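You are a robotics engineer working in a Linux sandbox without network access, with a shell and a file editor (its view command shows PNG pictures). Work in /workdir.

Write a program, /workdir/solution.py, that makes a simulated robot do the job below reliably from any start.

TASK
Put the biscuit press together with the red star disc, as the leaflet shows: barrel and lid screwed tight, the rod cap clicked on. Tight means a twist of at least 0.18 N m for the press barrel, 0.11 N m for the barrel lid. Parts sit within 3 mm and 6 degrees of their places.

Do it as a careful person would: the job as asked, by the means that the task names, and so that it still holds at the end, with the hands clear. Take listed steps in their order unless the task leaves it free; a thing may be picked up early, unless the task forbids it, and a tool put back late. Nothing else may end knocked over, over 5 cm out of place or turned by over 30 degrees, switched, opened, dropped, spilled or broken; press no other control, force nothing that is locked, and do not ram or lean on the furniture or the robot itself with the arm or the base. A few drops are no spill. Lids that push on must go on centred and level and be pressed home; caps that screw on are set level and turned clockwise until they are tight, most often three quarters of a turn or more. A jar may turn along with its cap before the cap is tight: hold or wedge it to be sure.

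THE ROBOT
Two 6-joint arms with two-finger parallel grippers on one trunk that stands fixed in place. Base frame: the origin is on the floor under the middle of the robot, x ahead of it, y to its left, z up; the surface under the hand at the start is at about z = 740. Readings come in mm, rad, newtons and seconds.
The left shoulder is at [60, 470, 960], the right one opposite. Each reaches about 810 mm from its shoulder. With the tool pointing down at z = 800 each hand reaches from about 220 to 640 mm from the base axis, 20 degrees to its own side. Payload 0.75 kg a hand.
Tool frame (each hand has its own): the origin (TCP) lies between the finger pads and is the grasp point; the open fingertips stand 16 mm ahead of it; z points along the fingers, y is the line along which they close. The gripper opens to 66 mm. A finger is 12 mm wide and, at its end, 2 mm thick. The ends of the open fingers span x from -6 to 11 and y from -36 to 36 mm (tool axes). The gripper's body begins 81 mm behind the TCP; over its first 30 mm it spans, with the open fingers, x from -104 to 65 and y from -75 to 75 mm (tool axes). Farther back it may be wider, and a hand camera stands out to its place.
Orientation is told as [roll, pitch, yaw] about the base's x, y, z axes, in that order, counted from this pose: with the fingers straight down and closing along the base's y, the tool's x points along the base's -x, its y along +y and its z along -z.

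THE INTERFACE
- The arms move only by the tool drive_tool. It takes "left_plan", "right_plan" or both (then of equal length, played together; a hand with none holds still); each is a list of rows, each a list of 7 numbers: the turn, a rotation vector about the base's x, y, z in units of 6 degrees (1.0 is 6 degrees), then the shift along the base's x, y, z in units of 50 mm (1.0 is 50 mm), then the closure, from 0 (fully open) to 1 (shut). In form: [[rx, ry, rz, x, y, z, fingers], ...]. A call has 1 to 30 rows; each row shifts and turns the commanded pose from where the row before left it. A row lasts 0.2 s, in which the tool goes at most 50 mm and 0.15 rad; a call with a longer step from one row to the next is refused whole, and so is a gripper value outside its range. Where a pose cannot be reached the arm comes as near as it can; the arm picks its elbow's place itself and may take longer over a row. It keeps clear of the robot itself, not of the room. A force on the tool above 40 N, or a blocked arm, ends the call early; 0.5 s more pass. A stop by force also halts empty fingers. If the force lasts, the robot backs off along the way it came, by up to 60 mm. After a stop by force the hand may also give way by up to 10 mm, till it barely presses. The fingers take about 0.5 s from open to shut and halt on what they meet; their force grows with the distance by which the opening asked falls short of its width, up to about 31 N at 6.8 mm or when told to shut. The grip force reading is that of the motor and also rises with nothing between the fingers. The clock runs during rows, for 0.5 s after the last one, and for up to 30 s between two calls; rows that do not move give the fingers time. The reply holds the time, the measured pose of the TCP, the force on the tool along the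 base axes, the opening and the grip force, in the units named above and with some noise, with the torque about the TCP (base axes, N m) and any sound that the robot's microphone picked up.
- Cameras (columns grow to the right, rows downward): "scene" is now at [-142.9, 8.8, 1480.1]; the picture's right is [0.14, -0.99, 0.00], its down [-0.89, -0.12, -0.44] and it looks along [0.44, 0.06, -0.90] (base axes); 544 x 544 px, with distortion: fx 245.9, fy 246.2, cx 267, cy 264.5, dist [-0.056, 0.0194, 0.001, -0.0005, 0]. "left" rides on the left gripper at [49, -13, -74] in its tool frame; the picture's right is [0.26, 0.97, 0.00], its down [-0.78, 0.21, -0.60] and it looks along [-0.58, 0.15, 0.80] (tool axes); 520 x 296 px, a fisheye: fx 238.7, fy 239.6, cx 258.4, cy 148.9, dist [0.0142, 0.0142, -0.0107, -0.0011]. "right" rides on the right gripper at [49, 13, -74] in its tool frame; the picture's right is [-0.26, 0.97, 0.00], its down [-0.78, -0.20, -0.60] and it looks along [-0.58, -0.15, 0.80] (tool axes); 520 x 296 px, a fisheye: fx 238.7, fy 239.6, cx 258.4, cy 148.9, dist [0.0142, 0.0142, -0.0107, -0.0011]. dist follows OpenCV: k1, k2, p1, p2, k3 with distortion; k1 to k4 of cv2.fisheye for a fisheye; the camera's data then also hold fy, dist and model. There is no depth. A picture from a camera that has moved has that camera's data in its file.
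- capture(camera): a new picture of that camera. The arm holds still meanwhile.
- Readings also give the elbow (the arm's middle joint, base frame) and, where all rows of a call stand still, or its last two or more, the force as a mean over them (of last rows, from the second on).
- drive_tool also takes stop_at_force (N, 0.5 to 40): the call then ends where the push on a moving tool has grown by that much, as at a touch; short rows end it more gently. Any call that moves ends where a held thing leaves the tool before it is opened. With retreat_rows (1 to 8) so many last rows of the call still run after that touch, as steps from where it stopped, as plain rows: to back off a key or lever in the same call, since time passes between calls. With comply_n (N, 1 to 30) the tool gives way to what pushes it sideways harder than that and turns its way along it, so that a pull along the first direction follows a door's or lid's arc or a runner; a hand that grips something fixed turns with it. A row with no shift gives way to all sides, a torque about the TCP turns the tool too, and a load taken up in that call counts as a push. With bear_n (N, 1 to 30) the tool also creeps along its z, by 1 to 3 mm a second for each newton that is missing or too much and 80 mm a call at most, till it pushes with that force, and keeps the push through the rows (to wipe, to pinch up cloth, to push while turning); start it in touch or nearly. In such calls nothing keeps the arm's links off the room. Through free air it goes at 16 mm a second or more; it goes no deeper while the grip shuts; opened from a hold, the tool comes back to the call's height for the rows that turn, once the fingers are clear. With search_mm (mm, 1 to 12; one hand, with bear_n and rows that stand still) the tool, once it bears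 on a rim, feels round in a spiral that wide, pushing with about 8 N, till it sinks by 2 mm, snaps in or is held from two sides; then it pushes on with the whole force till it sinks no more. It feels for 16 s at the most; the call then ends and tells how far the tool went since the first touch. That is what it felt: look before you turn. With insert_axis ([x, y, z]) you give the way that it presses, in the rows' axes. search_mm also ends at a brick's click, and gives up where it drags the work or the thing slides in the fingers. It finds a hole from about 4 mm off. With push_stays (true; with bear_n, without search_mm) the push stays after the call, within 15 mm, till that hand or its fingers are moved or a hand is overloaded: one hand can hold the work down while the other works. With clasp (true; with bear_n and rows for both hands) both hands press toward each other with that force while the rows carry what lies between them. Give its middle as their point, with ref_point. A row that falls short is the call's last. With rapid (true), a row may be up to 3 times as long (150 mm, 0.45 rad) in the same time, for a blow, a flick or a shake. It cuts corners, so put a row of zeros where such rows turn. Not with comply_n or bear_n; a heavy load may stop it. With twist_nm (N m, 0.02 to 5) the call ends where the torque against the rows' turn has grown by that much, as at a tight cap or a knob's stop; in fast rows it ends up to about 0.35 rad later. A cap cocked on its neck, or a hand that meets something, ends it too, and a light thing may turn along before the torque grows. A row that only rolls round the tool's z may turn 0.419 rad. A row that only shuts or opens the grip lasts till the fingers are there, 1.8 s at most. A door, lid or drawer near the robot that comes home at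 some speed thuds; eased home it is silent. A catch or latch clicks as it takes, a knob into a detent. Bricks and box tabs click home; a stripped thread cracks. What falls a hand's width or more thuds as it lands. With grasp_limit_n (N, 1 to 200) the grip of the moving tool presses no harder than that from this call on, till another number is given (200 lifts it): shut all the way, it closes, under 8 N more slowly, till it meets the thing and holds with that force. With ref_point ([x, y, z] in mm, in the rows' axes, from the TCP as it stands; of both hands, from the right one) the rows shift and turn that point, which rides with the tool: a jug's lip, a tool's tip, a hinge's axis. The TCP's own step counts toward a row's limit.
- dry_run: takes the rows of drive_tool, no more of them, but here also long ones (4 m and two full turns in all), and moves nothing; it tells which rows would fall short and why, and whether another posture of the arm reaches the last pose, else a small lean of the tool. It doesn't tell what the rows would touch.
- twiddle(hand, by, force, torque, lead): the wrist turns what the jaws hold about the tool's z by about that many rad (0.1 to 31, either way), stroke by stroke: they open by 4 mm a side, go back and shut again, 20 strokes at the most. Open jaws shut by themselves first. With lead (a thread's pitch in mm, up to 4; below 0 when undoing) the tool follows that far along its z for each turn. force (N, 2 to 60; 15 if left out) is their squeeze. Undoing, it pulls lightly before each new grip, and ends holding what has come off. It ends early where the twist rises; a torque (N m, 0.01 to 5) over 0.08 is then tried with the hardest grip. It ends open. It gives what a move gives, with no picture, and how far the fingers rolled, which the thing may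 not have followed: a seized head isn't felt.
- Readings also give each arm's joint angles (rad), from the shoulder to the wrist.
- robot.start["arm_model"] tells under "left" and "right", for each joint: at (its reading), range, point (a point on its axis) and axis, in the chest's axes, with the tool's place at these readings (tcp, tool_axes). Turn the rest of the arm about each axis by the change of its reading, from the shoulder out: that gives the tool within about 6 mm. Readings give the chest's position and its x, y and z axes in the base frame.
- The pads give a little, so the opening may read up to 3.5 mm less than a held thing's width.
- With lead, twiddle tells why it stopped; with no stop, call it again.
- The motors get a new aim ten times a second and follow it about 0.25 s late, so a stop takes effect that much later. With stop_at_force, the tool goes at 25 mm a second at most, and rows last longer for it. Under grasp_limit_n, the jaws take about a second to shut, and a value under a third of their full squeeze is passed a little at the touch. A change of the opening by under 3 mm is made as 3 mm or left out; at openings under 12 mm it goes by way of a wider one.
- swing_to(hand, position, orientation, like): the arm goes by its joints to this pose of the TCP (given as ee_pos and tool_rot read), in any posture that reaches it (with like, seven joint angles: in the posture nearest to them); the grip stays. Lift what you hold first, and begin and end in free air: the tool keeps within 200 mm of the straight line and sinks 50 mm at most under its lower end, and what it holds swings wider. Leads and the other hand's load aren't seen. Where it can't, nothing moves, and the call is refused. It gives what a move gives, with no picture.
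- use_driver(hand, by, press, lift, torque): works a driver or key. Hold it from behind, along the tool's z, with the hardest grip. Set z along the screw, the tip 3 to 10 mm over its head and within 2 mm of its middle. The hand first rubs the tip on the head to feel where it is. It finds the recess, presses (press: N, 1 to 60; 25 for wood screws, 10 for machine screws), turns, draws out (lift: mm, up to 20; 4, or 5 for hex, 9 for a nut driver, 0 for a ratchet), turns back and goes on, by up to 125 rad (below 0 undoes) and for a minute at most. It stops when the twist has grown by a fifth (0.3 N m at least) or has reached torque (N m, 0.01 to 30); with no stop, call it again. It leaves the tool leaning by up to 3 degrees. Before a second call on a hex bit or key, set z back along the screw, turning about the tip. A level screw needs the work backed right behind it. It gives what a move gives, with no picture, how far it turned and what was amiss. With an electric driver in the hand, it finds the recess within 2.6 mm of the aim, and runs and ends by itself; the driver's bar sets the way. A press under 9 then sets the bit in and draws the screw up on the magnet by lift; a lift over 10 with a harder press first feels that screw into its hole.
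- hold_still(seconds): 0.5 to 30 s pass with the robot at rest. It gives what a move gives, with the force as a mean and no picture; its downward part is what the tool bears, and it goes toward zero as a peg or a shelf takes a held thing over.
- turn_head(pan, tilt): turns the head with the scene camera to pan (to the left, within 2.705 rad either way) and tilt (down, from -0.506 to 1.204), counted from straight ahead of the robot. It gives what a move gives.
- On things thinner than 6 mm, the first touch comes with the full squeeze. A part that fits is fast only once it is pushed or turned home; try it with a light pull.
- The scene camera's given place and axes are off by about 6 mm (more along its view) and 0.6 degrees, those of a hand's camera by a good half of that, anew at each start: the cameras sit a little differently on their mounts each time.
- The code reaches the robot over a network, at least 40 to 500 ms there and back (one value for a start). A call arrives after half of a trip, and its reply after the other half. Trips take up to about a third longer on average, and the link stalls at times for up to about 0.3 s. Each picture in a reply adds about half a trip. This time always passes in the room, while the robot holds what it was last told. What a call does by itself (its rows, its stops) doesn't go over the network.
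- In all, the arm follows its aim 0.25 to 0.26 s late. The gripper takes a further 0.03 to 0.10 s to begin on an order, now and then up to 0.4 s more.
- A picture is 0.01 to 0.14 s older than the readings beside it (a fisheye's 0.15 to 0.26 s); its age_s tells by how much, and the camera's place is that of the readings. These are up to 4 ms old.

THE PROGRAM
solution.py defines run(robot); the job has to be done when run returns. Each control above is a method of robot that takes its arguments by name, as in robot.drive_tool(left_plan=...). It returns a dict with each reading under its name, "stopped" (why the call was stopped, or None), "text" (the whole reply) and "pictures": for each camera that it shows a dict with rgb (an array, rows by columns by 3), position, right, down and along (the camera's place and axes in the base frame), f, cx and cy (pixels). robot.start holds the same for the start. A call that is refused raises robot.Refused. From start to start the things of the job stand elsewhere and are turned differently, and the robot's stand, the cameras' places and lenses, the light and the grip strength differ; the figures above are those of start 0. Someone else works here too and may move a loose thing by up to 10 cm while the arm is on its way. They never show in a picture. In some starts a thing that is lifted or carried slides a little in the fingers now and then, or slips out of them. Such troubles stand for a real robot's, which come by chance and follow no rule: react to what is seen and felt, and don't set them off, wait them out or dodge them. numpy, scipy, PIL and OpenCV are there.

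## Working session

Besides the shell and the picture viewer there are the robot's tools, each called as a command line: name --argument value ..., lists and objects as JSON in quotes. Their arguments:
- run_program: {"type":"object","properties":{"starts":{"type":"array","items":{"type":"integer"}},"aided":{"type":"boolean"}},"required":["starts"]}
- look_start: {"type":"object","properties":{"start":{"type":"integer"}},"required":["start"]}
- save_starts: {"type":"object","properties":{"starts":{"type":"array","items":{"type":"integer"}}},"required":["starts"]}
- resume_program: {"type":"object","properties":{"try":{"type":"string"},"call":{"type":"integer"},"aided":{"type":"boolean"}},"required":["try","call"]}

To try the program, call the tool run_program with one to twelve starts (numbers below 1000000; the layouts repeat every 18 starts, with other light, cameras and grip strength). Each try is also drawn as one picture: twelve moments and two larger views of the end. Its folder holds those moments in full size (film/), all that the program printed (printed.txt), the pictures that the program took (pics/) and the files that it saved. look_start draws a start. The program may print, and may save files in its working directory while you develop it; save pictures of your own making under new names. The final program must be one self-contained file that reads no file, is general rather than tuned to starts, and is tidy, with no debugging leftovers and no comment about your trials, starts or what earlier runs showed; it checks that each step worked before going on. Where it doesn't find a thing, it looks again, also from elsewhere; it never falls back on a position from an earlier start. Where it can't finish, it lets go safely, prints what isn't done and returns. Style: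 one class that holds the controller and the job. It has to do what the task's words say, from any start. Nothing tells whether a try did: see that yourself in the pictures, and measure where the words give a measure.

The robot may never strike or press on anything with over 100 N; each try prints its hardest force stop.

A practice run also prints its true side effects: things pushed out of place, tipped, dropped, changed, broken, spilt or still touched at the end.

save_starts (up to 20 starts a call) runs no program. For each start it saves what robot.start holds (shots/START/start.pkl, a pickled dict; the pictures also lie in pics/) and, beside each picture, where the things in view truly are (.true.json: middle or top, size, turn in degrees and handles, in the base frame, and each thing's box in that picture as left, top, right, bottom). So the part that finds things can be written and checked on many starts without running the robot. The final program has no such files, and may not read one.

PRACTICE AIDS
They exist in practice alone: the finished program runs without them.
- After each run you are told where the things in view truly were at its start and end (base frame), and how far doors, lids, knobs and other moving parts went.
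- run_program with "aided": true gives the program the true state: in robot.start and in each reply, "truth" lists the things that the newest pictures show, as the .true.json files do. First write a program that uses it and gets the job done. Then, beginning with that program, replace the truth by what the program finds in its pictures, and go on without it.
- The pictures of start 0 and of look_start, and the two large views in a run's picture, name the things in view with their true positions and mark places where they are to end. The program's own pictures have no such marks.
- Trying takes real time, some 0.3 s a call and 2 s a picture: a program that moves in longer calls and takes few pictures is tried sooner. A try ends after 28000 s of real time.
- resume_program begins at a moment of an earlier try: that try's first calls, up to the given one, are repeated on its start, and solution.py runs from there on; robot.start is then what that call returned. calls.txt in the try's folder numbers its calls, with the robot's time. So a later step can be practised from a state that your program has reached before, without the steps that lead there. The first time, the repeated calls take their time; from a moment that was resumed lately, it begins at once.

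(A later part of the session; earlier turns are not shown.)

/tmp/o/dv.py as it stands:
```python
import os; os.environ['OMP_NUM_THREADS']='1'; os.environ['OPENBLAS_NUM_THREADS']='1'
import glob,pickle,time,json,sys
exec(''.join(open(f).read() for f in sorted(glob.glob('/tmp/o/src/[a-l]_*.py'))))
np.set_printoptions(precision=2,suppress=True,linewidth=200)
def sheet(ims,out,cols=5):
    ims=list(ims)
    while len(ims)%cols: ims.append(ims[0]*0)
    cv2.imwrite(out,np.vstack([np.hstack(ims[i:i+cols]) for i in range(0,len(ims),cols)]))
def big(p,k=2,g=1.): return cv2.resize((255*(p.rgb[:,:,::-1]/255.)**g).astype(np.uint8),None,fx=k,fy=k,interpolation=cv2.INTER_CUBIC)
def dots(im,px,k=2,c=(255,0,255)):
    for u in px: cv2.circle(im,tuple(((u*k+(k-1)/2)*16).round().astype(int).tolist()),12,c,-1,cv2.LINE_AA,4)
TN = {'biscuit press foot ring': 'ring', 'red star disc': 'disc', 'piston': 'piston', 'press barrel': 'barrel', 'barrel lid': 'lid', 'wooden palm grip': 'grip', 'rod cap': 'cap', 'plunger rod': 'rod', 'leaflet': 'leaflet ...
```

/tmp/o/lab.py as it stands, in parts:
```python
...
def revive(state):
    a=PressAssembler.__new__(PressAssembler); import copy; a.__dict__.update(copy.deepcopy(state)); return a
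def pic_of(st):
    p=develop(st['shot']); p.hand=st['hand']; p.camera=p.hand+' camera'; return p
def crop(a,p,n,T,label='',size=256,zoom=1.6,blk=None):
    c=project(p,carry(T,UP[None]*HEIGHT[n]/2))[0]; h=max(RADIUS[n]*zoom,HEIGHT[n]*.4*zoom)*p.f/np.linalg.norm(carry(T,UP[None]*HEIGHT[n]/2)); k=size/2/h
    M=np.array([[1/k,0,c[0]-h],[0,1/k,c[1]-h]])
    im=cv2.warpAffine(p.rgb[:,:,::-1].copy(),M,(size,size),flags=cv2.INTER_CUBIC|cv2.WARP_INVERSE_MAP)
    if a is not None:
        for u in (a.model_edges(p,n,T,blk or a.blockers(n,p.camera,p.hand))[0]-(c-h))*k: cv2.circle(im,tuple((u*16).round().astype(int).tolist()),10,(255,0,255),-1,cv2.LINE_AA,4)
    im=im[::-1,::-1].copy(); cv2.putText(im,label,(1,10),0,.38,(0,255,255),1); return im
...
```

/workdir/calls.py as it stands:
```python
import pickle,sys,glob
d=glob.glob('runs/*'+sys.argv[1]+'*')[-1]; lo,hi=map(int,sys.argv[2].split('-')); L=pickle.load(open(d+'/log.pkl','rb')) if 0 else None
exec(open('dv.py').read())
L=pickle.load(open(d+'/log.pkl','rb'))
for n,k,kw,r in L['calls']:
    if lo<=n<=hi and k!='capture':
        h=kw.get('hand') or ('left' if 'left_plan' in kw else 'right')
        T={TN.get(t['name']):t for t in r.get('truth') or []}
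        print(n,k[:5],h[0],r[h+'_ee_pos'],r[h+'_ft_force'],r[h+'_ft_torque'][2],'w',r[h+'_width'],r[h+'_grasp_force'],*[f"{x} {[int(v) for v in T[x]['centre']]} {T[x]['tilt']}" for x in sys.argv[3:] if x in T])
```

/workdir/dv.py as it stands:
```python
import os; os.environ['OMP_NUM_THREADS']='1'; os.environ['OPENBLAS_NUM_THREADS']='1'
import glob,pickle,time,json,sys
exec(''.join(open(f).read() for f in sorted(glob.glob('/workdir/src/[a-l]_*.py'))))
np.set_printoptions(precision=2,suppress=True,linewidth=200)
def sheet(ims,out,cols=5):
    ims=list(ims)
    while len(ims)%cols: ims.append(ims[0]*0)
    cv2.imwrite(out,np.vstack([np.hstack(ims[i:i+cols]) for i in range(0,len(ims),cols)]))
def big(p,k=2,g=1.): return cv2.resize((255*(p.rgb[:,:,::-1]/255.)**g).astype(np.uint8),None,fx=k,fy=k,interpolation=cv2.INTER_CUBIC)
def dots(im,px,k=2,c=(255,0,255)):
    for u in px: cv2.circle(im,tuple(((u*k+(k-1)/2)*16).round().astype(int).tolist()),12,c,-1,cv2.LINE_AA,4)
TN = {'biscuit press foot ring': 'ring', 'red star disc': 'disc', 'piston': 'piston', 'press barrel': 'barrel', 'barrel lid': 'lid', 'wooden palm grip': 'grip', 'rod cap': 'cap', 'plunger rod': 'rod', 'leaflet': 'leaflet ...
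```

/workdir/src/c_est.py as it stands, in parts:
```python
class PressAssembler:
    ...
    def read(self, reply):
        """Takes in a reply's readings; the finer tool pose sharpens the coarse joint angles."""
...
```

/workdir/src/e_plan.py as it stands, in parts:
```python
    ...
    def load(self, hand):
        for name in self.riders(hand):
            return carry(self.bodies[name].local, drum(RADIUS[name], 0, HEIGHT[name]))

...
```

run_program --starts '[91,92,93,94,96,97,98,99,103,105]' --aided true

```text
start 91: the program ran to its end; ended at 1626 s after 736 calls; force stops 0; side effects: none; picture: runs/032_start91/film.png
truly, at the start (base frame, mm): biscuit press foot ring middle [440.0, 84.0, 760.0], turned -27.0 degrees; red star disc middle [390.0, 290.0, 760.0], turned -90.0 degrees; piston middle [492.0, 175.0, 764.0], turned 115.0 degrees; plunger rod middle [509.0, -228.0, 827.0], turned -91.0 degrees; wooden palm grip middle [381.0, -171.0, 760.0], turned -9.0 degrees; press barrel middle [564.0, 334.0, 772.0], turned -50.0 degrees; barrel lid middle [556.0, 88.0, 750.0], turned 164.0 degrees; rod cap middle [452.0, -242.0, 756.0], turned -6.0 degrees; yellow round disc middle [390.0, 225.0, 760.0], turned -90.0 degrees; parts board middle [450.0, 290.0, 748.0], turned -90.0 degrees; blue flower disc middle [390.0, 355.0, 760.0], turned -90.0 degrees; parts board middle [455.0, -172.0, 759.0], turned -91.0 degrees; leaflet middle [710.0, 70.0, 873.0], turned -90.0 degrees
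truly, at the end (base frame, mm): biscuit press foot ring middle [301.0, 43.0, 760.0], turned 171.0 degrees; plunger rod middle [301.0, 43.0, 861.0], turned -154.0 degrees; wooden palm grip middle [301.0, 43.0, 919.0], turned 68.0 degrees; press barrel middle [301.0, 43.0, 818.0], turned 62.0 degrees; barrel lid middle [301.0, 43.0, 866.0], turned 7.0 degrees; rod cap middle [301.0, 43.0, 939.0], turned 56.0 degrees; blue flower disc middle [390.0, 355.0, 760.0], turned -90.0 degrees; yellow round disc middle [390.0, 225.0, 760.0], turned -90.0 degrees; parts board middle [450.0, 290.0, 748.0], turned -90.0 degrees; parts board middle [455.0, -172.0, 759.0], turned -91.0 degrees

start 92: the program ran to its end; ended at 2820 s after 822 calls; force stops 0; side effects: none; picture: runs/032_start92/film.png
truly, at the start (base frame, mm): biscuit press foot ring middle [497.0, -42.0, 760.0], turned 72.0 degrees; red star disc middle [424.0, 191.0, 760.0], turned -88.0 degrees; piston middle [603.0, 271.0, 764.0], turned 69.0 degrees; plunger rod middle [561.0, -321.0, 827.0], turned -92.0 degrees; wooden palm grip middle [468.0, -296.0, 760.0], turned 174.0 degrees; press barrel middle [495.0, 268.0, 773.0], turned 70.0 degrees; barrel lid middle [586.0, -173.0, 758.0], turned -45.0 degrees; rod cap middle [481.0, -147.0, 752.0], turned -177.0 degrees; yellow round disc middle [427.0, 126.0, 760.0], turned -88.0 degrees; parts board middle [509.0, -264.0, 759.0], turned -92.0 degrees; blue flower disc middle [422.0, 256.0, 760.0], turned -88.0 degrees; parts board middle [484.0, 193.0, 748.0], turned -88.0 degrees; leaflet middle [756.0, -19.0, 873.0], turned -90.0 degrees
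truly, at the end (base frame, mm): biscuit press foot ring middle [338.0, 32.0, 760.0], turned -73.0 degrees; plunger rod middle [338.0, 32.0, 861.0], turned 10.0 degrees; wooden palm grip middle [377.0, -110.0, 761.0], turned 40.0 degrees; press barrel middle [338.0, 32.0, 818.0], turned 141.0 degrees; barrel lid middle [338.0, 32.0, 866.0], turned 87.0 degrees; rod cap middle [481.0, -147.0, 752.0], turned -177.0 degrees; blue flower disc middle [422.0, 256.0, 760.0], turned -88.0 degrees; yellow round disc middle [427.0, 126.0, 760.0], turned -88.0 degrees; parts board middle [509.0, -264.0, 759.0], turned -92.0 degrees; parts board middle [484.0, 193.0, 748.0], turned -88.0 degrees
Stopped because the grip isn't where it was seen. Not done: put on the grip, click on the cap.

start 93: the program ran to its end; ended at 1617 s after 659 calls; force stops 0; side effects: none; picture: runs/032_start93/film.png
truly, at the start (base frame, mm): biscuit press foot ring middle [360.0, -16.0, 760.0], turned -42.0 degrees; red star disc middle [290.0, 249.0, 760.0], turned -87.0 degrees; piston middle [397.0, 174.0, 767.0], turned 94.0 degrees; plunger rod middle [413.0, -267.0, 827.0], turned -87.0 degrees; wooden palm grip middle [467.0, -305.0, 760.0], turned -109.0 degrees; press barrel middle [484.0, 379.0, 765.0], turned -79.0 degrees; barrel lid middle [459.0, -153.0, 758.0], turned 4.0 degrees; rod cap middle [381.0, -150.0, 756.0], turned 159.0 degrees; yellow round disc middle [293.0, 184.0, 760.0], turned -87.0 degrees; parts board middle [355.0, -214.0, 759.0], turned -87.0 degrees; parts board middle [349.0, 253.0, 748.0], turned -87.0 degrees; leaflet middle [610.0, 20.0, 873.0], turned -90.0 degrees; blue flower disc middle [286.0, 314.0, 760.0], turned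 -87.0 degrees
truly, at the end (base frame, mm): biscuit press foot ring middle [282.0, -28.0, 760.0], turned -128.0 degrees; plunger rod middle [281.0, -28.0, 861.0], turned 104.0 degrees; wooden palm grip middle [282.0, -27.0, 919.0], turned -154.0 degrees; press barrel middle [282.0, -28.0, 818.0], turned 84.0 degrees; barrel lid middle [282.0, -28.0, 866.0], turned -159.0 degrees; rod cap middle [281.0, -28.0, 939.0], turned -142.0 degrees; blue flower disc middle [286.0, 314.0, 760.0], turned -87.0 degrees; parts board middle [349.0, 253.0, 748.0], turned -87.0 degrees; yellow round disc middle [293.0, 184.0, 760.0], turned -87.0 degrees; parts board middle [355.0, -214.0, 759.0], turned -87.0 degrees

start 94: the program ran to its end; ended at 1571 s after 687 calls; force stops 0; side effects: none; picture: runs/032_start94/film.png
truly, at the start (base frame, mm): biscuit press foot ring middle [422.0, 60.0, 760.0], turned -114.0 degrees; red star disc middle [390.0, 240.0, 760.0], turned -90.0 degrees; piston middle [559.0, 355.0, 764.0], turned 72.0 degrees; plunger rod middle [505.0, -255.0, 827.0], turned -90.0 degrees; wooden palm grip middle [356.0, -315.0, 757.0], turned -124.0 degrees; press barrel middle [534.0, 263.0, 773.0], turned -17.0 degrees; barrel lid middle [520.0, -60.0, 750.0], turned 45.0 degrees; rod cap middle [417.0, -304.0, 756.0], turned 32.0 degrees; parts board middle [450.0, -200.0, 759.0], turned -90.0 degrees; yellow round disc middle [390.0, 175.0, 760.0], turned -90.0 degrees; blue flower disc middle [390.0, 305.0, 760.0], turned -90.0 degrees; parts board middle [450.0, 240.0, 748.0], turned -90.0 degrees; leaflet middle [710.0, -78.0, 873.0], turned -93.0 degrees
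truly, at the end (base frame, mm): biscuit press foot ring middle [283.0, -23.0, 760.0], turned 51.0 degrees; plunger rod middle [283.0, -23.0, 861.0], turned -156.0 degrees; wooden palm grip middle [283.0, -23.0, 919.0], turned -130.0 degrees; press barrel middle [283.0, -23.0, 818.0], turned 96.0 degrees; barrel lid middle [283.0, -23.0, 866.0], turned -129.0 degrees; rod cap middle [283.0, -23.0, 939.0], turned 62.0 degrees; blue flower disc middle [390.0, 305.0, 760.0], turned -90.0 degrees; yellow round disc middle [390.0, 175.0, 760.0], turned -90.0 degrees; parts board middle [450.0, 240.0, 748.0], turned -90.0 degrees; parts board middle [450.0, -200.0, 759.0], turned -90.0 degrees

start 96: the program ran to its end; ended at 1581 s after 690 calls; force stops 0; side effects: none; picture: runs/032_start96/film.png
truly, at the start (base frame, mm): biscuit press foot ring middle [370.0, -43.0, 760.0], turned -34.0 degrees; red star disc middle [340.0, 190.0, 760.0], turned -90.0 degrees; piston middle [439.0, 254.0, 767.0], turned -166.0 degrees; plunger rod middle [469.0, -305.0, 827.0], turned -86.0 degrees; wooden palm grip middle [319.0, -304.0, 760.0], turned 102.0 degrees; press barrel middle [584.0, 149.0, 765.0], turned -168.0 degrees; barrel lid middle [490.0, 24.0, 750.0], turned -124.0 degrees; rod cap middle [411.0, -351.0, 756.0], turned 148.0 degrees; parts board middle [410.0, -254.0, 759.0], turned -86.0 degrees; yellow round disc middle [340.0, 125.0, 760.0], turned -90.0 degrees; blue flower disc middle [340.0, 255.0, 760.0], turned -90.0 degrees; leaflet middle [654.0, -123.0, 873.0], turned -90.0 degrees; parts board middle [400.0, 190.0, 748.0], turned -90.0 degrees
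truly, at the end (base frame, mm): biscuit press foot ring middle [289.0, 29.0, 760.0], turned -119.0 degrees; plunger rod middle [290.0, 29.0, 861.0], turned 27.0 degrees; wooden palm grip middle [290.0, 29.0, 919.0], turned 145.0 degrees; press barrel middle [289.0, 29.0, 818.0], turned -76.0 degrees; barrel lid middle [289.0, 29.0, 866.0], turned -38.0 degrees; rod cap middle [290.0, 29.0, 939.0], turned -137.0 degrees; blue flower disc middle [340.0, 255.0, 760.0], turned -90.0 degrees; parts board middle [410.0, -255.0, 759.0], turned -86.0 degrees; parts board middle [400.0, 190.0, 748.0], turned -90.0 degrees; yellow round disc middle [340.0, 125.0, 760.0], turned -90.0 degrees

start 97: the program ran to its end; ended at 2013 s after 794 calls; force stops 0; side effects: none; picture: runs/032_start97/film.png
truly, at the start (base frame, mm): biscuit press foot ring middle [365.0, 43.0, 760.0], turned -15.0 degrees; red star disc middle [290.0, 240.0, 760.0], turned -90.0 degrees; piston middle [355.0, 195.0, 767.0], turned -123.0 degrees; plunger rod middle [405.0, -255.0, 827.0], turned -90.0 degrees; wooden palm grip middle [408.0, -315.0, 757.0], turned 128.0 degrees; press barrel middle [496.0, 234.0, 765.0], turned 0.0 degrees; barrel lid middle [452.0, -94.0, 755.0], turned -99.0 degrees; rod cap middle [350.0, -298.0, 756.0], turned -13.0 degrees; yellow round disc middle [290.0, 175.0, 760.0], turned -90.0 degrees; parts board middle [350.0, 240.0, 748.0], turned -90.0 degrees; parts board middle [350.0, -200.0, 759.0], turned -90.0 degrees; blue flower disc middle [290.0, 305.0, 760.0], turned -90.0 degrees; leaflet middle [610.0, 20.0, 873.0], turned -90.0 degrees
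truly, at the end (base frame, mm): biscuit press foot ring middle [308.0, -19.0, 760.0], turned 176.0 degrees; wooden palm grip middle [308.0, -19.0, 919.0], turned 107.0 degrees; press barrel middle [308.0, -19.0, 818.0], turned -6.0 degrees; barrel lid middle [308.0, -19.0, 866.0], turned 25.0 degrees; rod cap middle [383.0, -546.0, 750.0], turned 83.0 degrees; blue flower disc middle [290.0, 305.0, 760.0], turned -90.0 degrees; parts board middle [350.0, 240.0, 748.0], turned -90.0 degrees; yellow round disc middle [290.0, 175.0, 760.0], turned -90.0 degrees; parts board middle [350.0, -200.0, 759.0], turned -90.0 degrees
Stopped because the cap isn't where it was seen. Not done: click on the cap.

start 98: the program ran to its end; ended at 1579 s after 693 calls; force stops 0; side effects: none; picture: runs/032_start98/film.png
truly, at the start (base frame, mm): biscuit press foot ring middle [345.0, 47.0, 760.0], turned -9.0 degrees; red star disc middle [299.0, 245.0, 760.0], turned -87.0 degrees; piston middle [394.0, 224.0, 767.0], turned 64.0 degrees; plunger rod middle [418.0, -262.0, 827.0], turned -91.0 degrees; wooden palm grip middle [431.0, -311.0, 760.0], turned 84.0 degrees; press barrel middle [443.0, 346.0, 773.0], turned -136.0 degrees; barrel lid middle [453.0, 24.0, 750.0], turned -157.0 degrees; rod cap middle [379.0, -81.0, 750.0], turned 15.0 degrees; parts board middle [364.0, -206.0, 759.0], turned -91.0 degrees; yellow round disc middle [303.0, 180.0, 760.0], turned -87.0 degrees; parts board middle [359.0, 248.0, 748.0], turned -87.0 degrees; blue flower disc middle [295.0, 309.0, 760.0], turned -87.0 degrees; leaflet middle [611.0, 8.0, 873.0], turned -91.0 degrees
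truly, at the end (base frame, mm): biscuit press foot ring middle [297.0, -32.0, 760.0], turned 153.0 degrees; plunger rod middle [297.0, -32.0, 861.0], turned 19.0 degrees; wooden palm grip middle [297.0, -32.0, 919.0], turned 11.0 degrees; press barrel middle [297.0, -32.0, 818.0], turned 137.0 degrees; barrel lid middle [297.0, -32.0, 866.0], turned -69.0 degrees; rod cap middle [297.0, -32.0, 939.0], turned 96.0 degrees; blue flower disc middle [295.0, 309.0, 760.0], turned -87.0 degrees; parts board middle [359.0, 248.0, 748.0], turned -87.0 degrees; yellow round disc middle [303.0, 180.0, 760.0], turned -87.0 degrees; parts board middle [364.0, -206.0, 759.0], turned -91.0 degrees

start 99: the program ran to its end; ended at 1440 s after 637 calls; force stops 0; side effects: none; picture: runs/032_start99/film.png
truly, at the start (base frame, mm): biscuit press foot ring middle [335.0, 8.0, 760.0], turned 156.0 degrees; red star disc middle [290.0, 190.0, 760.0], turned -90.0 degrees; piston middle [471.0, 156.0, 764.0], turned 150.0 degrees; plunger rod middle [415.0, -306.0, 827.0], turned -92.0 degrees; wooden palm grip middle [340.0, -179.0, 760.0], turned -145.0 degrees; press barrel middle [368.0, 221.0, 773.0], turned -174.0 degrees; barrel lid middle [444.0, -184.0, 758.0], turned -156.0 degrees; rod cap middle [266.0, -342.0, 756.0], turned -2.0 degrees; yellow round disc middle [290.0, 125.0, 760.0], turned -90.0 degrees; parts board middle [350.0, 190.0, 748.0], turned -90.0 degrees; blue flower disc middle [290.0, 255.0, 760.0], turned -90.0 degrees; leaflet middle [602.0, 71.0, 873.0], turned -90.0 degrees; parts board middle [361.0, -250.0, 759.0], turned -92.0 degrees
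truly, at the end (base frame, mm): biscuit press foot ring middle [320.0, 41.0, 760.0], turned -3.0 degrees; plunger rod middle [320.0, 41.0, 861.0], turned 70.0 degrees; wooden palm grip middle [320.0, 41.0, 919.0], turned 114.0 degrees; press barrel middle [320.0, 41.0, 818.0], turned 54.0 degrees; barrel lid middle [320.0, 41.0, 866.0], turned 3.0 degrees; rod cap middle [320.0, 41.0, 939.0], turned -72.0 degrees; blue flower disc middle [290.0, 255.0, 760.0], turned -90.0 degrees; parts board middle [361.0, -250.0, 759.0], turned -92.0 degrees; parts board middle [350.0, 190.0, 748.0], turned -90.0 degrees; yellow round disc middle [290.0, 125.0, 760.0], turned -90.0 degrees

start 103: the program ran to its end; ended at 2070 s after 635 calls; force stops 0; side effects: none; picture: runs/032_start103/film.png
truly, at the start (base frame, mm): biscuit press foot ring middle [397.0, -25.0, 760.0], turned 106.0 degrees; red star disc middle [340.0, 240.0, 760.0], turned -90.0 degrees; piston middle [519.0, 297.0, 765.0], turned -81.0 degrees; plunger rod middle [455.0, -255.0, 827.0], turned -90.0 degrees; wooden palm grip middle [390.0, -280.0, 760.0], turned -83.0 degrees; press barrel middle [426.0, 346.0, 772.0], turned 45.0 degrees; barrel lid middle [460.0, -189.0, 758.0], turned 66.0 degrees; rod cap middle [277.0, -278.0, 750.0], turned 80.0 degrees; parts board middle [400.0, -200.0, 759.0], turned -90.0 degrees; yellow round disc middle [340.0, 175.0, 760.0], turned -90.0 degrees; parts board middle [400.0, 240.0, 748.0], turned -90.0 degrees; blue flower disc middle [340.0, 305.0, 760.0], turned -90.0 degrees; leaflet middle [661.0, -11.0, 873.0], turned -86.0 degrees
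truly, at the end (base frame, mm): biscuit press foot ring middle [308.0, 21.0, 760.0], turned 59.0 degrees; piston middle [463.0, 524.0, 757.0], turned -52.0 degrees; plunger rod middle [455.0, -255.0, 827.0], turned -90.0 degrees; wooden palm grip middle [390.0, -280.0, 760.0], turned -83.0 degrees; press barrel middle [308.0, 21.0, 818.0], turned 137.0 degrees; barrel lid middle [460.0, -189.0, 758.0], turned 66.0 degrees; rod cap middle [277.0, -278.0, 750.0], turned 80.0 degrees; blue flower disc middle [340.0, 305.0, 760.0], turned -90.0 degrees; yellow round disc middle [340.0, 175.0, 760.0], turned -90.0 degrees; parts board middle [400.0, 240.0, 748.0], turned -90.0 degrees; parts board middle [400.0, -200.0, 759.0], turned -90.0 degrees
Stopped because the piston isn't where it was seen. Not done: put in the piston, put in the rod, screw on the lid, put on the grip, click on the cap.

start 105: the program ran to its end; ended at 1612 s after 714 calls; force stops 3, the hardest at 48 N; side effects: none; picture: runs/032_start105/film.png
truly, at the start (base frame, mm): biscuit press foot ring middle [400.0, 8.0, 760.0], turned -15.0 degrees; red star disc middle [343.0, 195.0, 760.0], turned -91.0 degrees; piston middle [491.0, 310.0, 764.0], turned -25.0 degrees; plunger rod middle [455.0, -305.0, 827.0], turned -90.0 degrees; wooden palm grip middle [323.0, -180.0, 760.0], turned 61.0 degrees; press barrel middle [502.0, 203.0, 773.0], turned -114.0 degrees; barrel lid middle [496.0, -121.0, 754.0], turned -15.0 degrees; rod cap middle [412.0, -339.0, 756.0], turned -68.0 degrees; yellow round disc middle [341.0, 130.0, 760.0], turned -91.0 degrees; blue flower disc middle [344.0, 260.0, 760.0], turned -91.0 degrees; parts board middle [403.0,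 193.0, 748.0], turned -91.0 degrees; parts board middle [400.0, -250.0, 759.0], turned -90.0 degrees
truly, at the end (base frame, mm): biscuit press foot ring middle [298.0, 36.0, 760.0], turned -159.0 degrees; plunger rod middle [298.0, 36.0, 861.0], turned 78.0 degrees; wooden palm grip middle [299.0, 37.0, 919.0], turned 110.0 degrees; press barrel middle [298.0, 36.0, 818.0], turned 78.0 degrees; barrel lid middle [298.0, 36.0, 866.0], turned 105.0 degrees; rod cap middle [298.0, 36.0, 939.0], turned 45.0 degrees; blue flower disc middle [344.0, 259.0, 760.0], turned -91.0 degrees; parts board middle [400.0, -250.0, 759.0], turned -90.0 degrees; parts board middle [403.0, 193.0, 748.0], turned -91.0 degrees; yellow round disc middle [341.0, 130.0, 760.0], turned -91.0 degrees
```

```bash
cd /workdir; for s in 91 92 93 94 96 97 98 99 103 105; do echo == $s; grep -E 'SETBACK|RESTAGE|STOPPED|ODD|real|DROP|lies|Error|felt|thud' runs/032_start$s/log.txt | sed -E "s/array//g; s/np.float64//g; s/\.0([],])/\1/g; s/ +/ /g; s/errors.*//" | cut -c1-150 | head -24; done
```

```text
== 91
TODO DROP ['piston', 'lid']
#15 t53 SETBACK fit_disc the ring isn't where it was seen
#22 t77 lies [('ring', [464, 5, 760], 0, -26.0)] (([467.8, 13.4, 759.8]), 0, (0.49))
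#105 t236 felt 26.79 [('disc', [312, 10, 764], 0, -84.0), ('ring', [312, 10, 760], 0, -40.0)]
#287 t639 DROP piston 90 110 [424. 100. 740.]
#293 t650 SETBACK fit_piston the piston isn't between the fingers
#298 t661 lies [('piston', [420, 83, 759], 0, 164.0)] (([416.6, 88.4, 764.7]), 2, (0.67))
#440 t983 DROP lid 90 90 [440. 90. 740.]
#446 t994 SETBACK fit_lid the lid isn't between the fingers
#449 t1002 lies [('lid', [511, 107, 750], 180, 2.0)] (([507. , 111. , 752.2]), 179, (0.45))
#449 t1002 RESTAGE lid
real 2723 cpu 225 pics 155 
== 92
TODO DROP ['grip', 'rod']
#19 t70 SETBACK fit_disc the ring isn't where it was seen
#21 t74 lies [('ring', [569, -56, 760], 0, 68.0)] (([577.5, -54.8, 760. ]), 0, (0.53))
#105 t251 felt 25.04 [('disc', [355, -2, 764], 0, -117.0), ('ring', [354, -2, 760], 0, 53.0)]
#325 t741 DROP rod 90 50 [464. -48. 740.]
#331 t753 SETBACK fit_rod the rod isn't between the fingers
#348 t815 lies [('rod', [460, -53, 745], 90, 141.0)] (([464.2, -51.1, 748.4]), 89, (0.44))
#582 t1354 DROP grip 90 90 [428. -62. 740.]
#588 t1365 SETBACK fit_grip the grip isn't between the fingers
#608 t1483 lies [('grip', [377, -110, 761], 90, 40.0)] (([371.7, 253.2, 770.6]), 111, (0.53))
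#621 t1537 SETBACK fit_grip the grip isn't where it was seen
#643 t1670 lies [('grip', [377, -110, 761], 90, 40.0)] (([371.8, 252.4, 771.8]), 111, (0.44))
#647 t1694 SETBACK fit_grip the grip isn't where it was seen
#666 t1816 lies [('grip', [377, -110, 761], 90, 40.0)] (([371.9, 252.6, 771.8]), 111, (0.54))
#676 t1877 SETBACK fit_grip the grip doesn't lie still
#697 t2010 lies [('grip', [377, -110, 761], 90, 40.0)] (([372.2, 253.3, 770.7]), 111, (0.45))
#701 t2034 SETBACK fit_grip the grip isn't where it was seen
#721 t2162 lies [('grip', [377, -110, 761], 90, 40.0)] (([372.3, 253.5, 770.7]), 111, (0.59))
#727 t2195 SETBACK fit_grip the grip isn't where it was seen
#748 t2326 lies [('grip', [377, -110, 761], 90, 40.0)] (([380.9, 263.6, 760.6]), 107, (0.47))
#752 t2351 SETBACK fit_grip the grip isn't where it was seen
#798 t2650 lies [('grip', [377, -110, 761], 90, 40.0)] (([ 380.1, -109.3, 765.3]), 86, (0.38))
#817 t2775 lies [('grip', [377, -110, 761], 90, 40.0)] (([372.6, 254.8, 770.7]), 111, (0.43))
#821 t2800 SETBACK fit_grip the grip isn't where it was seen
== 93
TODO DROP ['grip', 'piston']
#99 t245 felt 27.03 [('disc', [303, -4, 764], 0, -103.0), ('ring', [303, -4, 760], 0, 3.0)]
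#256 t649 DROP piston 90 90 [416. 54. 740.]
#262 t661 SETBACK fit_piston the piston isn't between the fingers
#269 t688 lies [('piston', [323, 36, 757], 112, 50.0)] (([329. , 37.5, 761.2]), 114, (0.6))
#526 t1306 DROP grip 90 90 [ 486. -420. 740.]
#532 t1318 SETBACK fit_grip the grip isn't between the fingers
#535 t1326 lies [('grip', [676, -396, 752], 0, 153.0)] (([ 665.7, -397.3, 761.9]), 11, (0.53))
real 2677 cpu 174 pics 139 
== 94
TODO DROP ['barrel', 'lid']
#94 t218 felt 26.55 [('disc', [307, -3, 764], 0, -104.0), ('ring', [307, -3, 760], 0, -159.0)]
#126 t308 DROP barrel 90 30 [436. 40. 740.]
#149 t371 lies [('barrel', [432, 35, 765], 87, 44.0)] (([433.8, 37. , 766.5]), 88, (0.47))
#151 t371 SETBACK fit_barrel the barrel doesn't sit right
#408 t956 DROP lid 90 90 [ 450. -416. 740.]
#414 t967 SETBACK fit_lid the lid isn't between the fingers
#418 t976 lies [('lid', [591, -375, 750], 179, 23.0)] (([ 593.3, -372.1, 754.6]), 178, (0.53))
#418 t976 RESTAGE lid
real 2618 cpu 217 pics 149 
== 96
TODO DROP ['barrel', 'grip']
#95 t233 felt 26.05 [('disc', [306, 8, 764], 0, -94.0), ('ring', [307, 8, 760], 0, -4.0)]
#99 t242 RESTAGE barrel
#152 t410 DROP barrel 90 30 [450. 412. 740.]
#185 t500 lies [('barrel', [447, 420, 765], 87, -29.0)] (([454.7, 415.8, 769.7]), 91, (0.49))
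#187 t500 SETBACK fit_barrel the barrel doesn't sit right
#571 t1330 DROP grip 90 110 [428. -36. 740.]
#577 t1340 SETBACK fit_grip the grip isn't between the fingers
#581 t1351 lies [('grip', [515, 14, 752], 0, 147.0)] (([514.4, 5.9, 757.3]), 1, (0.51))
real 2770 cpu 250 pics 154 
== 97
TODO DROP ['piston', 'cap']
#92 t220 felt 26.45 [('disc', [313, 0, 764], 0, -105.0), ('ring', [313, 1, 760], 0, -60.0)]
#96 t228 RESTAGE barrel
#284 t705 DROP piston 90 90 [436. 38. 740.]
#290 t717 SETBACK fit_piston the piston isn't between the fingers
#295 t730 lies [('piston', [423, -29, 759], 0, 85.0)] (([419.8, -26.4, 765.5]), 3, (0.59))
#622 t1469 DROP cap 90 90 [ 450. -418. 740.]
#628 t1481 SETBACK fit_cap the cap isn't between the fingers
#672 t1624 lies [('cap', [383, -546, 750], 86, 83.0)] (([ 375.9, -526.4, 761.2]), 32, (0.35))
#674 t1629 lies [('cap', [383, -546, 750], 86, 83.0)] (([ 378.7, -540.9, 753.4]), 29, (0.42))
#677 t1641 SETBACK fit_cap the cap isn't where it was seen
#720 t1780 lies [('cap', [383, -546, 750], 86, 83.0)] (([ 375.8, -526.4, 760.4]), 37, (0.41))
#722 t1785 lies [('cap', [383, -546, 750], 86, 83.0)] (([ 378.8, -541.8, 752.6]), 32, (0.46))
#725 t1797 SETBACK fit_cap the cap isn't where it was seen
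#768 t1934 lies [('cap', [383, -546, 750], 86, 83.0)] (([ 379.2, -535.7, 755.9]), 4, (0.39))
#770 t1939 lies [('cap', [383, -546, 750], 86, 83.0)] (([ 380.1, -544.2, 750.8]), 15, (0.5))
#773 t1949 SETBACK fit_cap the cap isn't where it was seen
#775 t1956 lies [('cap', [383, -546, 750], 86, 83.0)] (([ 380.4, -545.1, 750. ]), 11, (0.43))
#780 t1971 SETBACK fit_cap the cap isn't where it was seen
#782 t1976 lies [('cap', [383, -546, 750], 86, 83.0)] (([ 380.9, -545.2, 749.4]), 15, (0.51))
#784 t1982 SETBACK fit_cap the cap isn't where it was seen
#786 t1986 lies [('cap', [383, -546, 750], 86, 83.0)] (([ 381. , -545.2, 749.4]), 15, (0.5))
#788 t1992 SETBACK fit_cap the cap isn't where it was seen
#790 t1997 lies [('cap', [383, -546, 750], 86, 83.0)] (([ 381. , -545.3, 749.4]), 15, (0.48))
== 98
TODO DROP ['piston', 'barrel']
#83 t209 felt 25.93 [('disc', [312, 3, 764], 0, -103.0), ('ring', [312, 2, 760], 0, -69.0)]
#120 t319 DROP barrel 90 30 [566. 432. 740.]
#162 t437 lies [('barrel', [563, 446, 764], 88, 169.0)] (([562.5, 438. , 769.8]), 90, (0.51))
#164 t437 SETBACK fit_barrel the barrel doesn't sit right
#318 t800 DROP piston 90 90 [566. 432. 740.]
#324 t811 SETBACK fit_piston the piston isn't between the fingers
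#327 t819 lies [('piston', [517, 396, 757], 112, 89.0)] (([517.1, 391.1, 764.5]), 120, (0.58))
#627 t1442 lies [('cap', [379, -81, 750], 86, 15.0)] (([378.3, -84.8, 751.5]), 87, (0.53))
real 2638 cpu 190 pics 157 
== 99
TODO DROP ['grip', 'rod']
#73 t164 felt 26.17 [('disc', [335, 8, 764], 0, 180.0), ('ring', [335, 8, 760], 0, 156.0)]
#287 t646 DROP rod 90 50 [ 512. -434. 740.]
#293 t657 SETBACK fit_rod the rod isn't between the fingers
#303 t696 lies [('rod', [515, -437, 745], 90, -90.0)] (([ 512.8, -431.8, 751.1]), 90, (0.55))
#521 t1176 DROP grip 90 90 [ 512. -434. 740.]
#527 t1187 SETBACK fit_grip the grip isn't between the fingers
#530 t1195 lies [('grip', [691, -498, 761], 90, 161.0)] (([ 656.6, -493.8, 774.7]), 94, (0.42))
real 2460 cpu 171 pics 136 
== 103
TODO DROP ['piston', 'grip']
 #78 drive_tool STOPPED stopped in row 15 (left hand): the held thing left the tool; the commanded pose is now the measured one | time: 250.7 left_ee_
#78 t251 SETBACK fit_disc the left arm was stopped on its way
#81 t256 SETBACK fit_disc the disc isn't between the fingers
#89 t276 lies [('disc', [351, 95, 744], 0, -148.0)] (([354.2, 93.9, 750.2]), 3, (0.54))
#144 t384 felt 26.42 [('disc', [309, 4, 764], 0, -113.0), ('ring', [310, 4, 760], 0, 151.0)]
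#275 t658 SETBACK fit_piston the piston can't be taken as it lies
#277 t668 lies [('piston', [519, 297, 765], 23, -81.0)] (([520.1, 294.2, 768.9]), 21, (0.71))
 #310 drive_tool STOPPED stopped in row 30 (left hand): the held thing left the tool; the commanded pose is now the measured one | time: 763.2 left_ee
 #310 SOUND heard: thud
#310 t763 SETBACK fit_piston the left arm was stopped on its way
#313 t768 SETBACK fit_piston the piston isn't between the fingers
#359 t939 lies [('piston', [463, 524, 757], 112, -52.0)] (([505.9, 432.2, 768.2]), 90, 0)
#359 t939 SETBACK fit_piston the piston can't be found
#403 t1101 lies [('piston', [463, 524, 757], 112, -52.0)] (([560.2, 167.9, 766.5]), 95, (0.36))
#447 t1264 lies [('piston', [463, 524, 757], 112, -52.0)] (([560.2, 167.8, 766.7]), 94, (0.41))
#447 t1264 RESTAGE piston
#462 t1322 SETBACK fit_piston the piston isn't between the fingers
#510 t1492 lies [('piston', [463, 524, 757], 112, -52.0)] (([568.5, 168. , 764.1]), 86, (0.41))
#520 t1540 lies [('piston', [463, 524, 757], 112, -52.0)] (([568.2, 167.3, 764.1]), 86, (0.46))
#520 t1540 RESTAGE piston
#524 t1582 SETBACK fit_piston the piston isn't where it was seen
#566 t1747 lies [('piston', [463, 524, 757], 112, -52.0)] (([568. , 166.7, 764.2]), 86, (0.42))
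#566 t1747 RESTAGE piston
== 105
TODO DROP ['lid', 'rod']
#18 t68 lies [('ring', [400, 8, 760], 0, -15.0)] (([400.1, 9.9, 760.1]), 0, (0.54))
 #31 drive_tool STOPPED stopped in row 8 (left hand): the held thing left the tool; the commanded pose is now the measured one | time: 92.5 left_ee_po
#31 t92 SETBACK fit_disc the left arm was stopped on its way
#34 t98 SETBACK fit_disc the ring isn't between the fingers
#37 t102 lies [('ring', [309, -2, 760], 0, -18.0)] (([308.6, -3. , 766.8]), 1, (0.5))
#94 t214 felt 24.6 [('disc', [309, -3, 764], 0, -111.0), ('ring', [309, -2, 760], 0, -18.0)]
#307 t687 DROP rod 90 50 [434. -10. 740.]
#313 t698 SETBACK fit_rod the rod isn't between the fingers
#320 t719 lies [('rod', [436, -17, 745], 90, -14.0)] (([439.4, 3.8, 748.2]), 87, (0.59))
 #333 drive_tool STOPPED stopped in row 4 (right hand): the force on the tool passed its limit at 48 N (the readings are from after the stop); the com
 #335 drive_tool STOPPED stopped in row 4 (right hand): the force on the tool passed its limit at 43 N (the readings are from after the stop); the com
 #337 drive_tool STOPPED stopped in row 5 (right hand): the force on the tool passed its limit at 40 N (the readings are from after the stop); the com
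#429 t970 DROP lid 90 90 [444. -30. 740.]
#435 t980 SETBACK fit_lid the lid isn't between the fingers
#441 t996 lies [('lid', [536, -83, 750], 180, 84.0)] (([538. , -78.9, 754.4]), 179, (0.56))
#441 t996 RESTAGE lid
real 2731 cpu 225 pics 150 
```

```bash
cd /workdir && cat > q8.py <<'E'
# q8.py part run:lo-hi ... : crops of the fits made in those pictures
exec(open('lab.py').read().split("if __name__")[0])
ims=[]
for spec in sys.argv[2:]:
    run,ns=spec.split(':'); L=pickle.load(open(f'runs/{run}/log.pkl','rb')); lo,hi=map(int,ns.split('-'))
    for st in L['states']:
        if not lo<=st['n']<=hi: continue
        for n,r,f,_ in st['fits']:
            if n==sys.argv[1]:
                p=pic_of(st); a=revive(st['state']); ims.append(crop(a,p,n,f.pose,f"{run[-3:]} {st['n']}{p.hand[0]} {f.score:.2f}/{f.count} {r}",int(os.environ.get('S',200)),float(os.environ.get('Z',2.4))))
sheet(ims[:int(os.environ.get('N',16))],os.environ.get('O','v/m.png'),int(os.environ.get('C',8)))
E
N=8 O=v/a.png python3 q8.py grip 032_start92:588-625; N=8 O=v/b.png python3 q8.py piston 032_start103:359-462;  N=8 O=v/c.png python3 q8.py cap 032_start97:628-780; python3 -c "
import cv2,numpy as np,glob
a=np.vstack([cv2.imread(f'v/{k}.png') for k in 'abc'])
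f=sorted(glob.glob('runs/032_start103/pics/*scene.png')); s=cv2.imread(f[0]); g=cv2.imread(sorted(glob.glob('runs/032_start97/pics/*scene.png'))[0])
b=np.hstack([cv2.resize(s,(800,800)),cv2.resize(g,(800,800))])[100:700]
cv2.imwrite('v/m.png',np.vstack([a,b]))"
```

```text
(no output)
```

View /workdir/v/m.png

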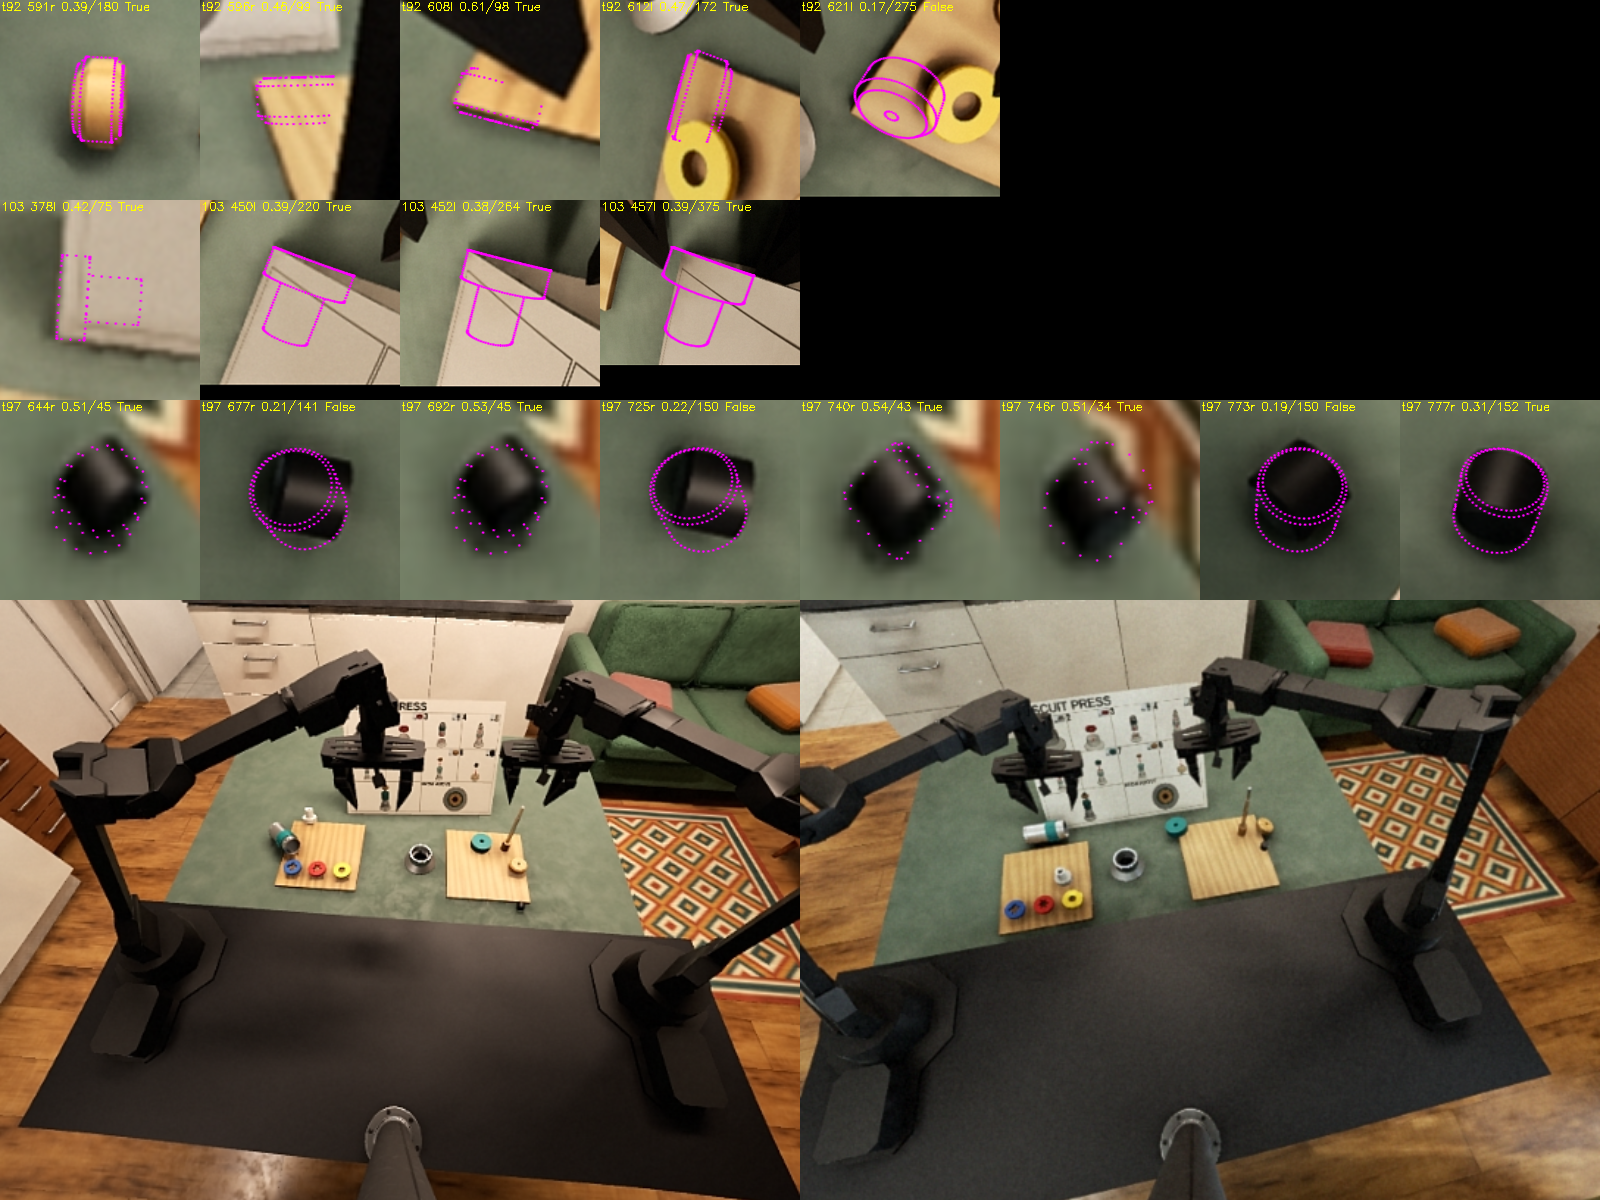

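```bash
cd /workdir && awk '/^#320 /,/^#352 /' runs/032_start105/log.txt | cut -c1-200 | head -24; python3 calls.py 032_start105 326-342 rod | cut -c1-220; echo; awk '/CHECKPOINT fit_barrel/,/^#313 /' runs/032_start103/log.txt | cut -c1-180
```

```text
#320 t719    lies [('rod', [436.0, -17.0, 745.0], 90, -14.0)] (array([439.4,   3.8, 748.2]), 87, np.float64(0.59))
#320 t719 plan rod right cost 4.9 lean -60 h 134 w 26.6 [0.7 0.6 1.6 0.5 0.6 2.1]
#323 t735 r leaflet 0.72/22 d0.0,0.0 s0
#325 t743 r rod 0.38/142 d9.7,1.3 s4
#329 t749 r rod 0.38/155 d12.9,0.8 s6
  #333 drive_tool STOPPED stopped in row 4 (right hand): the force on the tool passed its limit at 48 N (the readings are from after the stop); the commanded pose is now the measured one | time: 754.0
  #335 drive_tool STOPPED stopped in row 4 (right hand): the force on the tool passed its limit at 43 N (the readings are from after the stop); the commanded pose is now the measured one | time: 756.9
  #337 drive_tool STOPPED stopped in row 5 (right hand): the force on the tool passed its limit at 40 N (the readings are from after the stop); the commanded pose is now the measured one | time: 760.1
#338 t762 grip rod at [-8.2 -9.5 11.5] axis [-49.3  -2.6 -29.1]
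#339 t763    width 9.0 32.8
#340 t766 r rod 0.49/156 d15.9,7.6 s65
#341 t766 r rod 0.42/160 d9.3,1.1 s8
#347 t788 l open press 0.38/470 d1.6,0.3 s1 | piston 0.40/195 d2.0,2.0 s3 | rod 0.47/123 d6.8,0.8 s5
#356 t813 l open press 0.43/405 d2.4,0.2 s1 | piston 0.59/205 d0.7,2.2 s4 | rod! 0.23/147 d4.0,3.9 s0
#357 t813 r rod 0.41/137 d3.6,1.9 s201
#357 t813 miss [-4.9  4.4 28.6] 4.04
#361 t820 l open press 0.44/403 d0.3,0.1 s1 | piston 0.53/194 d0.7,1.8 s0 | rod 0.47/154 d20.5,9.0 s60
#362 t820 r rod 0.68/203 d9.5,4.1 s31
#362 t820 miss [ 7.8  1.4 16.4] 3.37
#367 t828 l open press 0.43/402 d0.3,0.1 s2 | piston 0.48/190 d0.8,1.6 s1 | rod 0.44/166 d5.0,2.1 s4
#368 t828 r rod 0.67/203 d0.9,0.6 s0
#368 t828 miss [-1.8 -1.6 -1.5] 1.43
#370 t831 l open press 0.44/402 d0.3,0.1 s2 | piston 0.49/193 d0.7,1.6 s1 | rod 0.49/166 d5.7,1.1 s2
#371 t831 r rod 0.69/203 d1.0,0.6 s0
327 drive r [419.5, -82.0, 771.6] [1.0, 0.7, -0.7] 0.05 w 27.0 0.0 rod [436, -17, 745] 90
328 drive r [421.4, -79.5, 772.8] [-0.2, -0.2, -0.5] 0.0 w 27.0 0.1 rod [436, -17, 745] 90
329 drive r [424.4, -68.7, 756.2] [-0.3, -0.2, 0.7] 0.02 w 27.0 0.1 rod [436, -17, 745] 90
331 drive r [428.9, -66.9, 755.8] [-7.9, -11.0, 14.6] -0.14 w 26.2 0.1 rod [436, -17, 745] 90
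332 drive r [432.4, -63.7, 755.4] [-7.6, -11.1, 13.4] -0.13 w 26.4 0.0 rod [436, -17, 745] 90
333 drive r [435.4, -60.1, 755.5] [-2.8, -1.0, 5.6] -0.12 w 26.5 0.0 rod [436, -17, 745] 90
334 drive r [435.8, -60.0, 755.2] [-6.4, -10.3, 16.7] -0.13 w 26.4 0.1 rod [436, -17, 745] 90
335 drive r [436.3, -59.8, 755.2] [-4.1, -1.9, 3.2] -0.07 w 26.5 0.1 rod [436, -17, 745] 90
336 drive r [436.7, -59.5, 754.9] [-3.1, -12.3, 17.2] -0.14 w 26.5 0.0 rod [436, -17, 745] 90
337 drive r [436.5, -59.0, 755.4] [-1.3, -0.3, 0.4] -0.04 w 26.9 0.1 rod [436, -17, 745] 90
338 drive r [436.8, -59.1, 755.1] [-1.9, -5.8, 13.7] -0.1 w 26.9 0.1 rod [436, -17, 745] 90
339 drive r [436.6, -59.0, 754.9] [3.4, -1.8, 7.3] 0.08 w 9.0 32.8 rod [442, -17, 745] 90
340 drive r [428.1, -59.1, 783.0] [1.7, 0.5, -0.8] 0.05 w 8.8 32.4 rod [433, -18, 773] 90
342 drive r [394.1, -93.5, 923.6] [2.3, 1.2, -1.1] 0.02 w 8.8 32.7 rod [400, -53, 914] 89

#270 t646 CHECKPOINT fit_barrel
#270 t646 plan piston left cost 0.1 lean -12 h 31 w 42 [-0.4  0.8  1.   0.1  1.5 -0.6]
#275 t658 detected piston 0.33 [515.8 291.  770.1] tilt 173
#275 t658 plan piston left cost inf lean -12 h 31 w 42 [-0.2  2.1  0.2 -2.7  2.4 -2. ]
#275 t658 l piston 0.58/114 d0.0,0.0 s0
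#275 t658 SETBACK fit_piston the piston can't be taken as it lies
#275 t658 FIND piston
#277 t668 detected piston 0.71 [513.2 294.1 751.2] tilt 21
#277 t668    lies [('piston', [519.0, 297.0, 765.0], 23, -81.0)] (array([520.1, 294.2, 768.9]), 21, np.float64(0.71))
#277 t668 plan piston left cost 0.1 lean -12 h 31 w 42 [-0.3  0.8  1.1 -0.   1.4 -0.1]
#278 t676 l piston 0.67/164 d0.0,0.0 s0 | leaflet 0.77/50 d0.0,0.0 s0
#280 t682 l piston 0.67/285 d3.7,1.0 s1
#283 t686 l piston 0.61/354 d2.2,0.6 s4
#287 t692 grip piston at [-0.   0.4  1.3] axis [-12.1   1.3 -56. ]
#288 t693    width 19.4 26.9
#289 t695 l piston 0.52/423 d0.4,0.1 s0
#290 t695 l piston 0.54/337 d0.7,0.7 s1
#298 t723 r open press 0.57/508 d2.5,0.8 s2 | piston 0.64/144 d4.9,1.7 s2
  #310 drive_tool STOPPED stopped in row 30 (left hand): the held thing left the tool; the commanded pose is now the measured one | time: 763.2 left_ee_pos: [491.6, 444.8, 866.2] l
  #310 SOUND heard: thud
#310 t763 SETBACK fit_piston the left arm was stopped on its way
#313 t768 SETBACK fit_piston the piston isn't between the fingers
```

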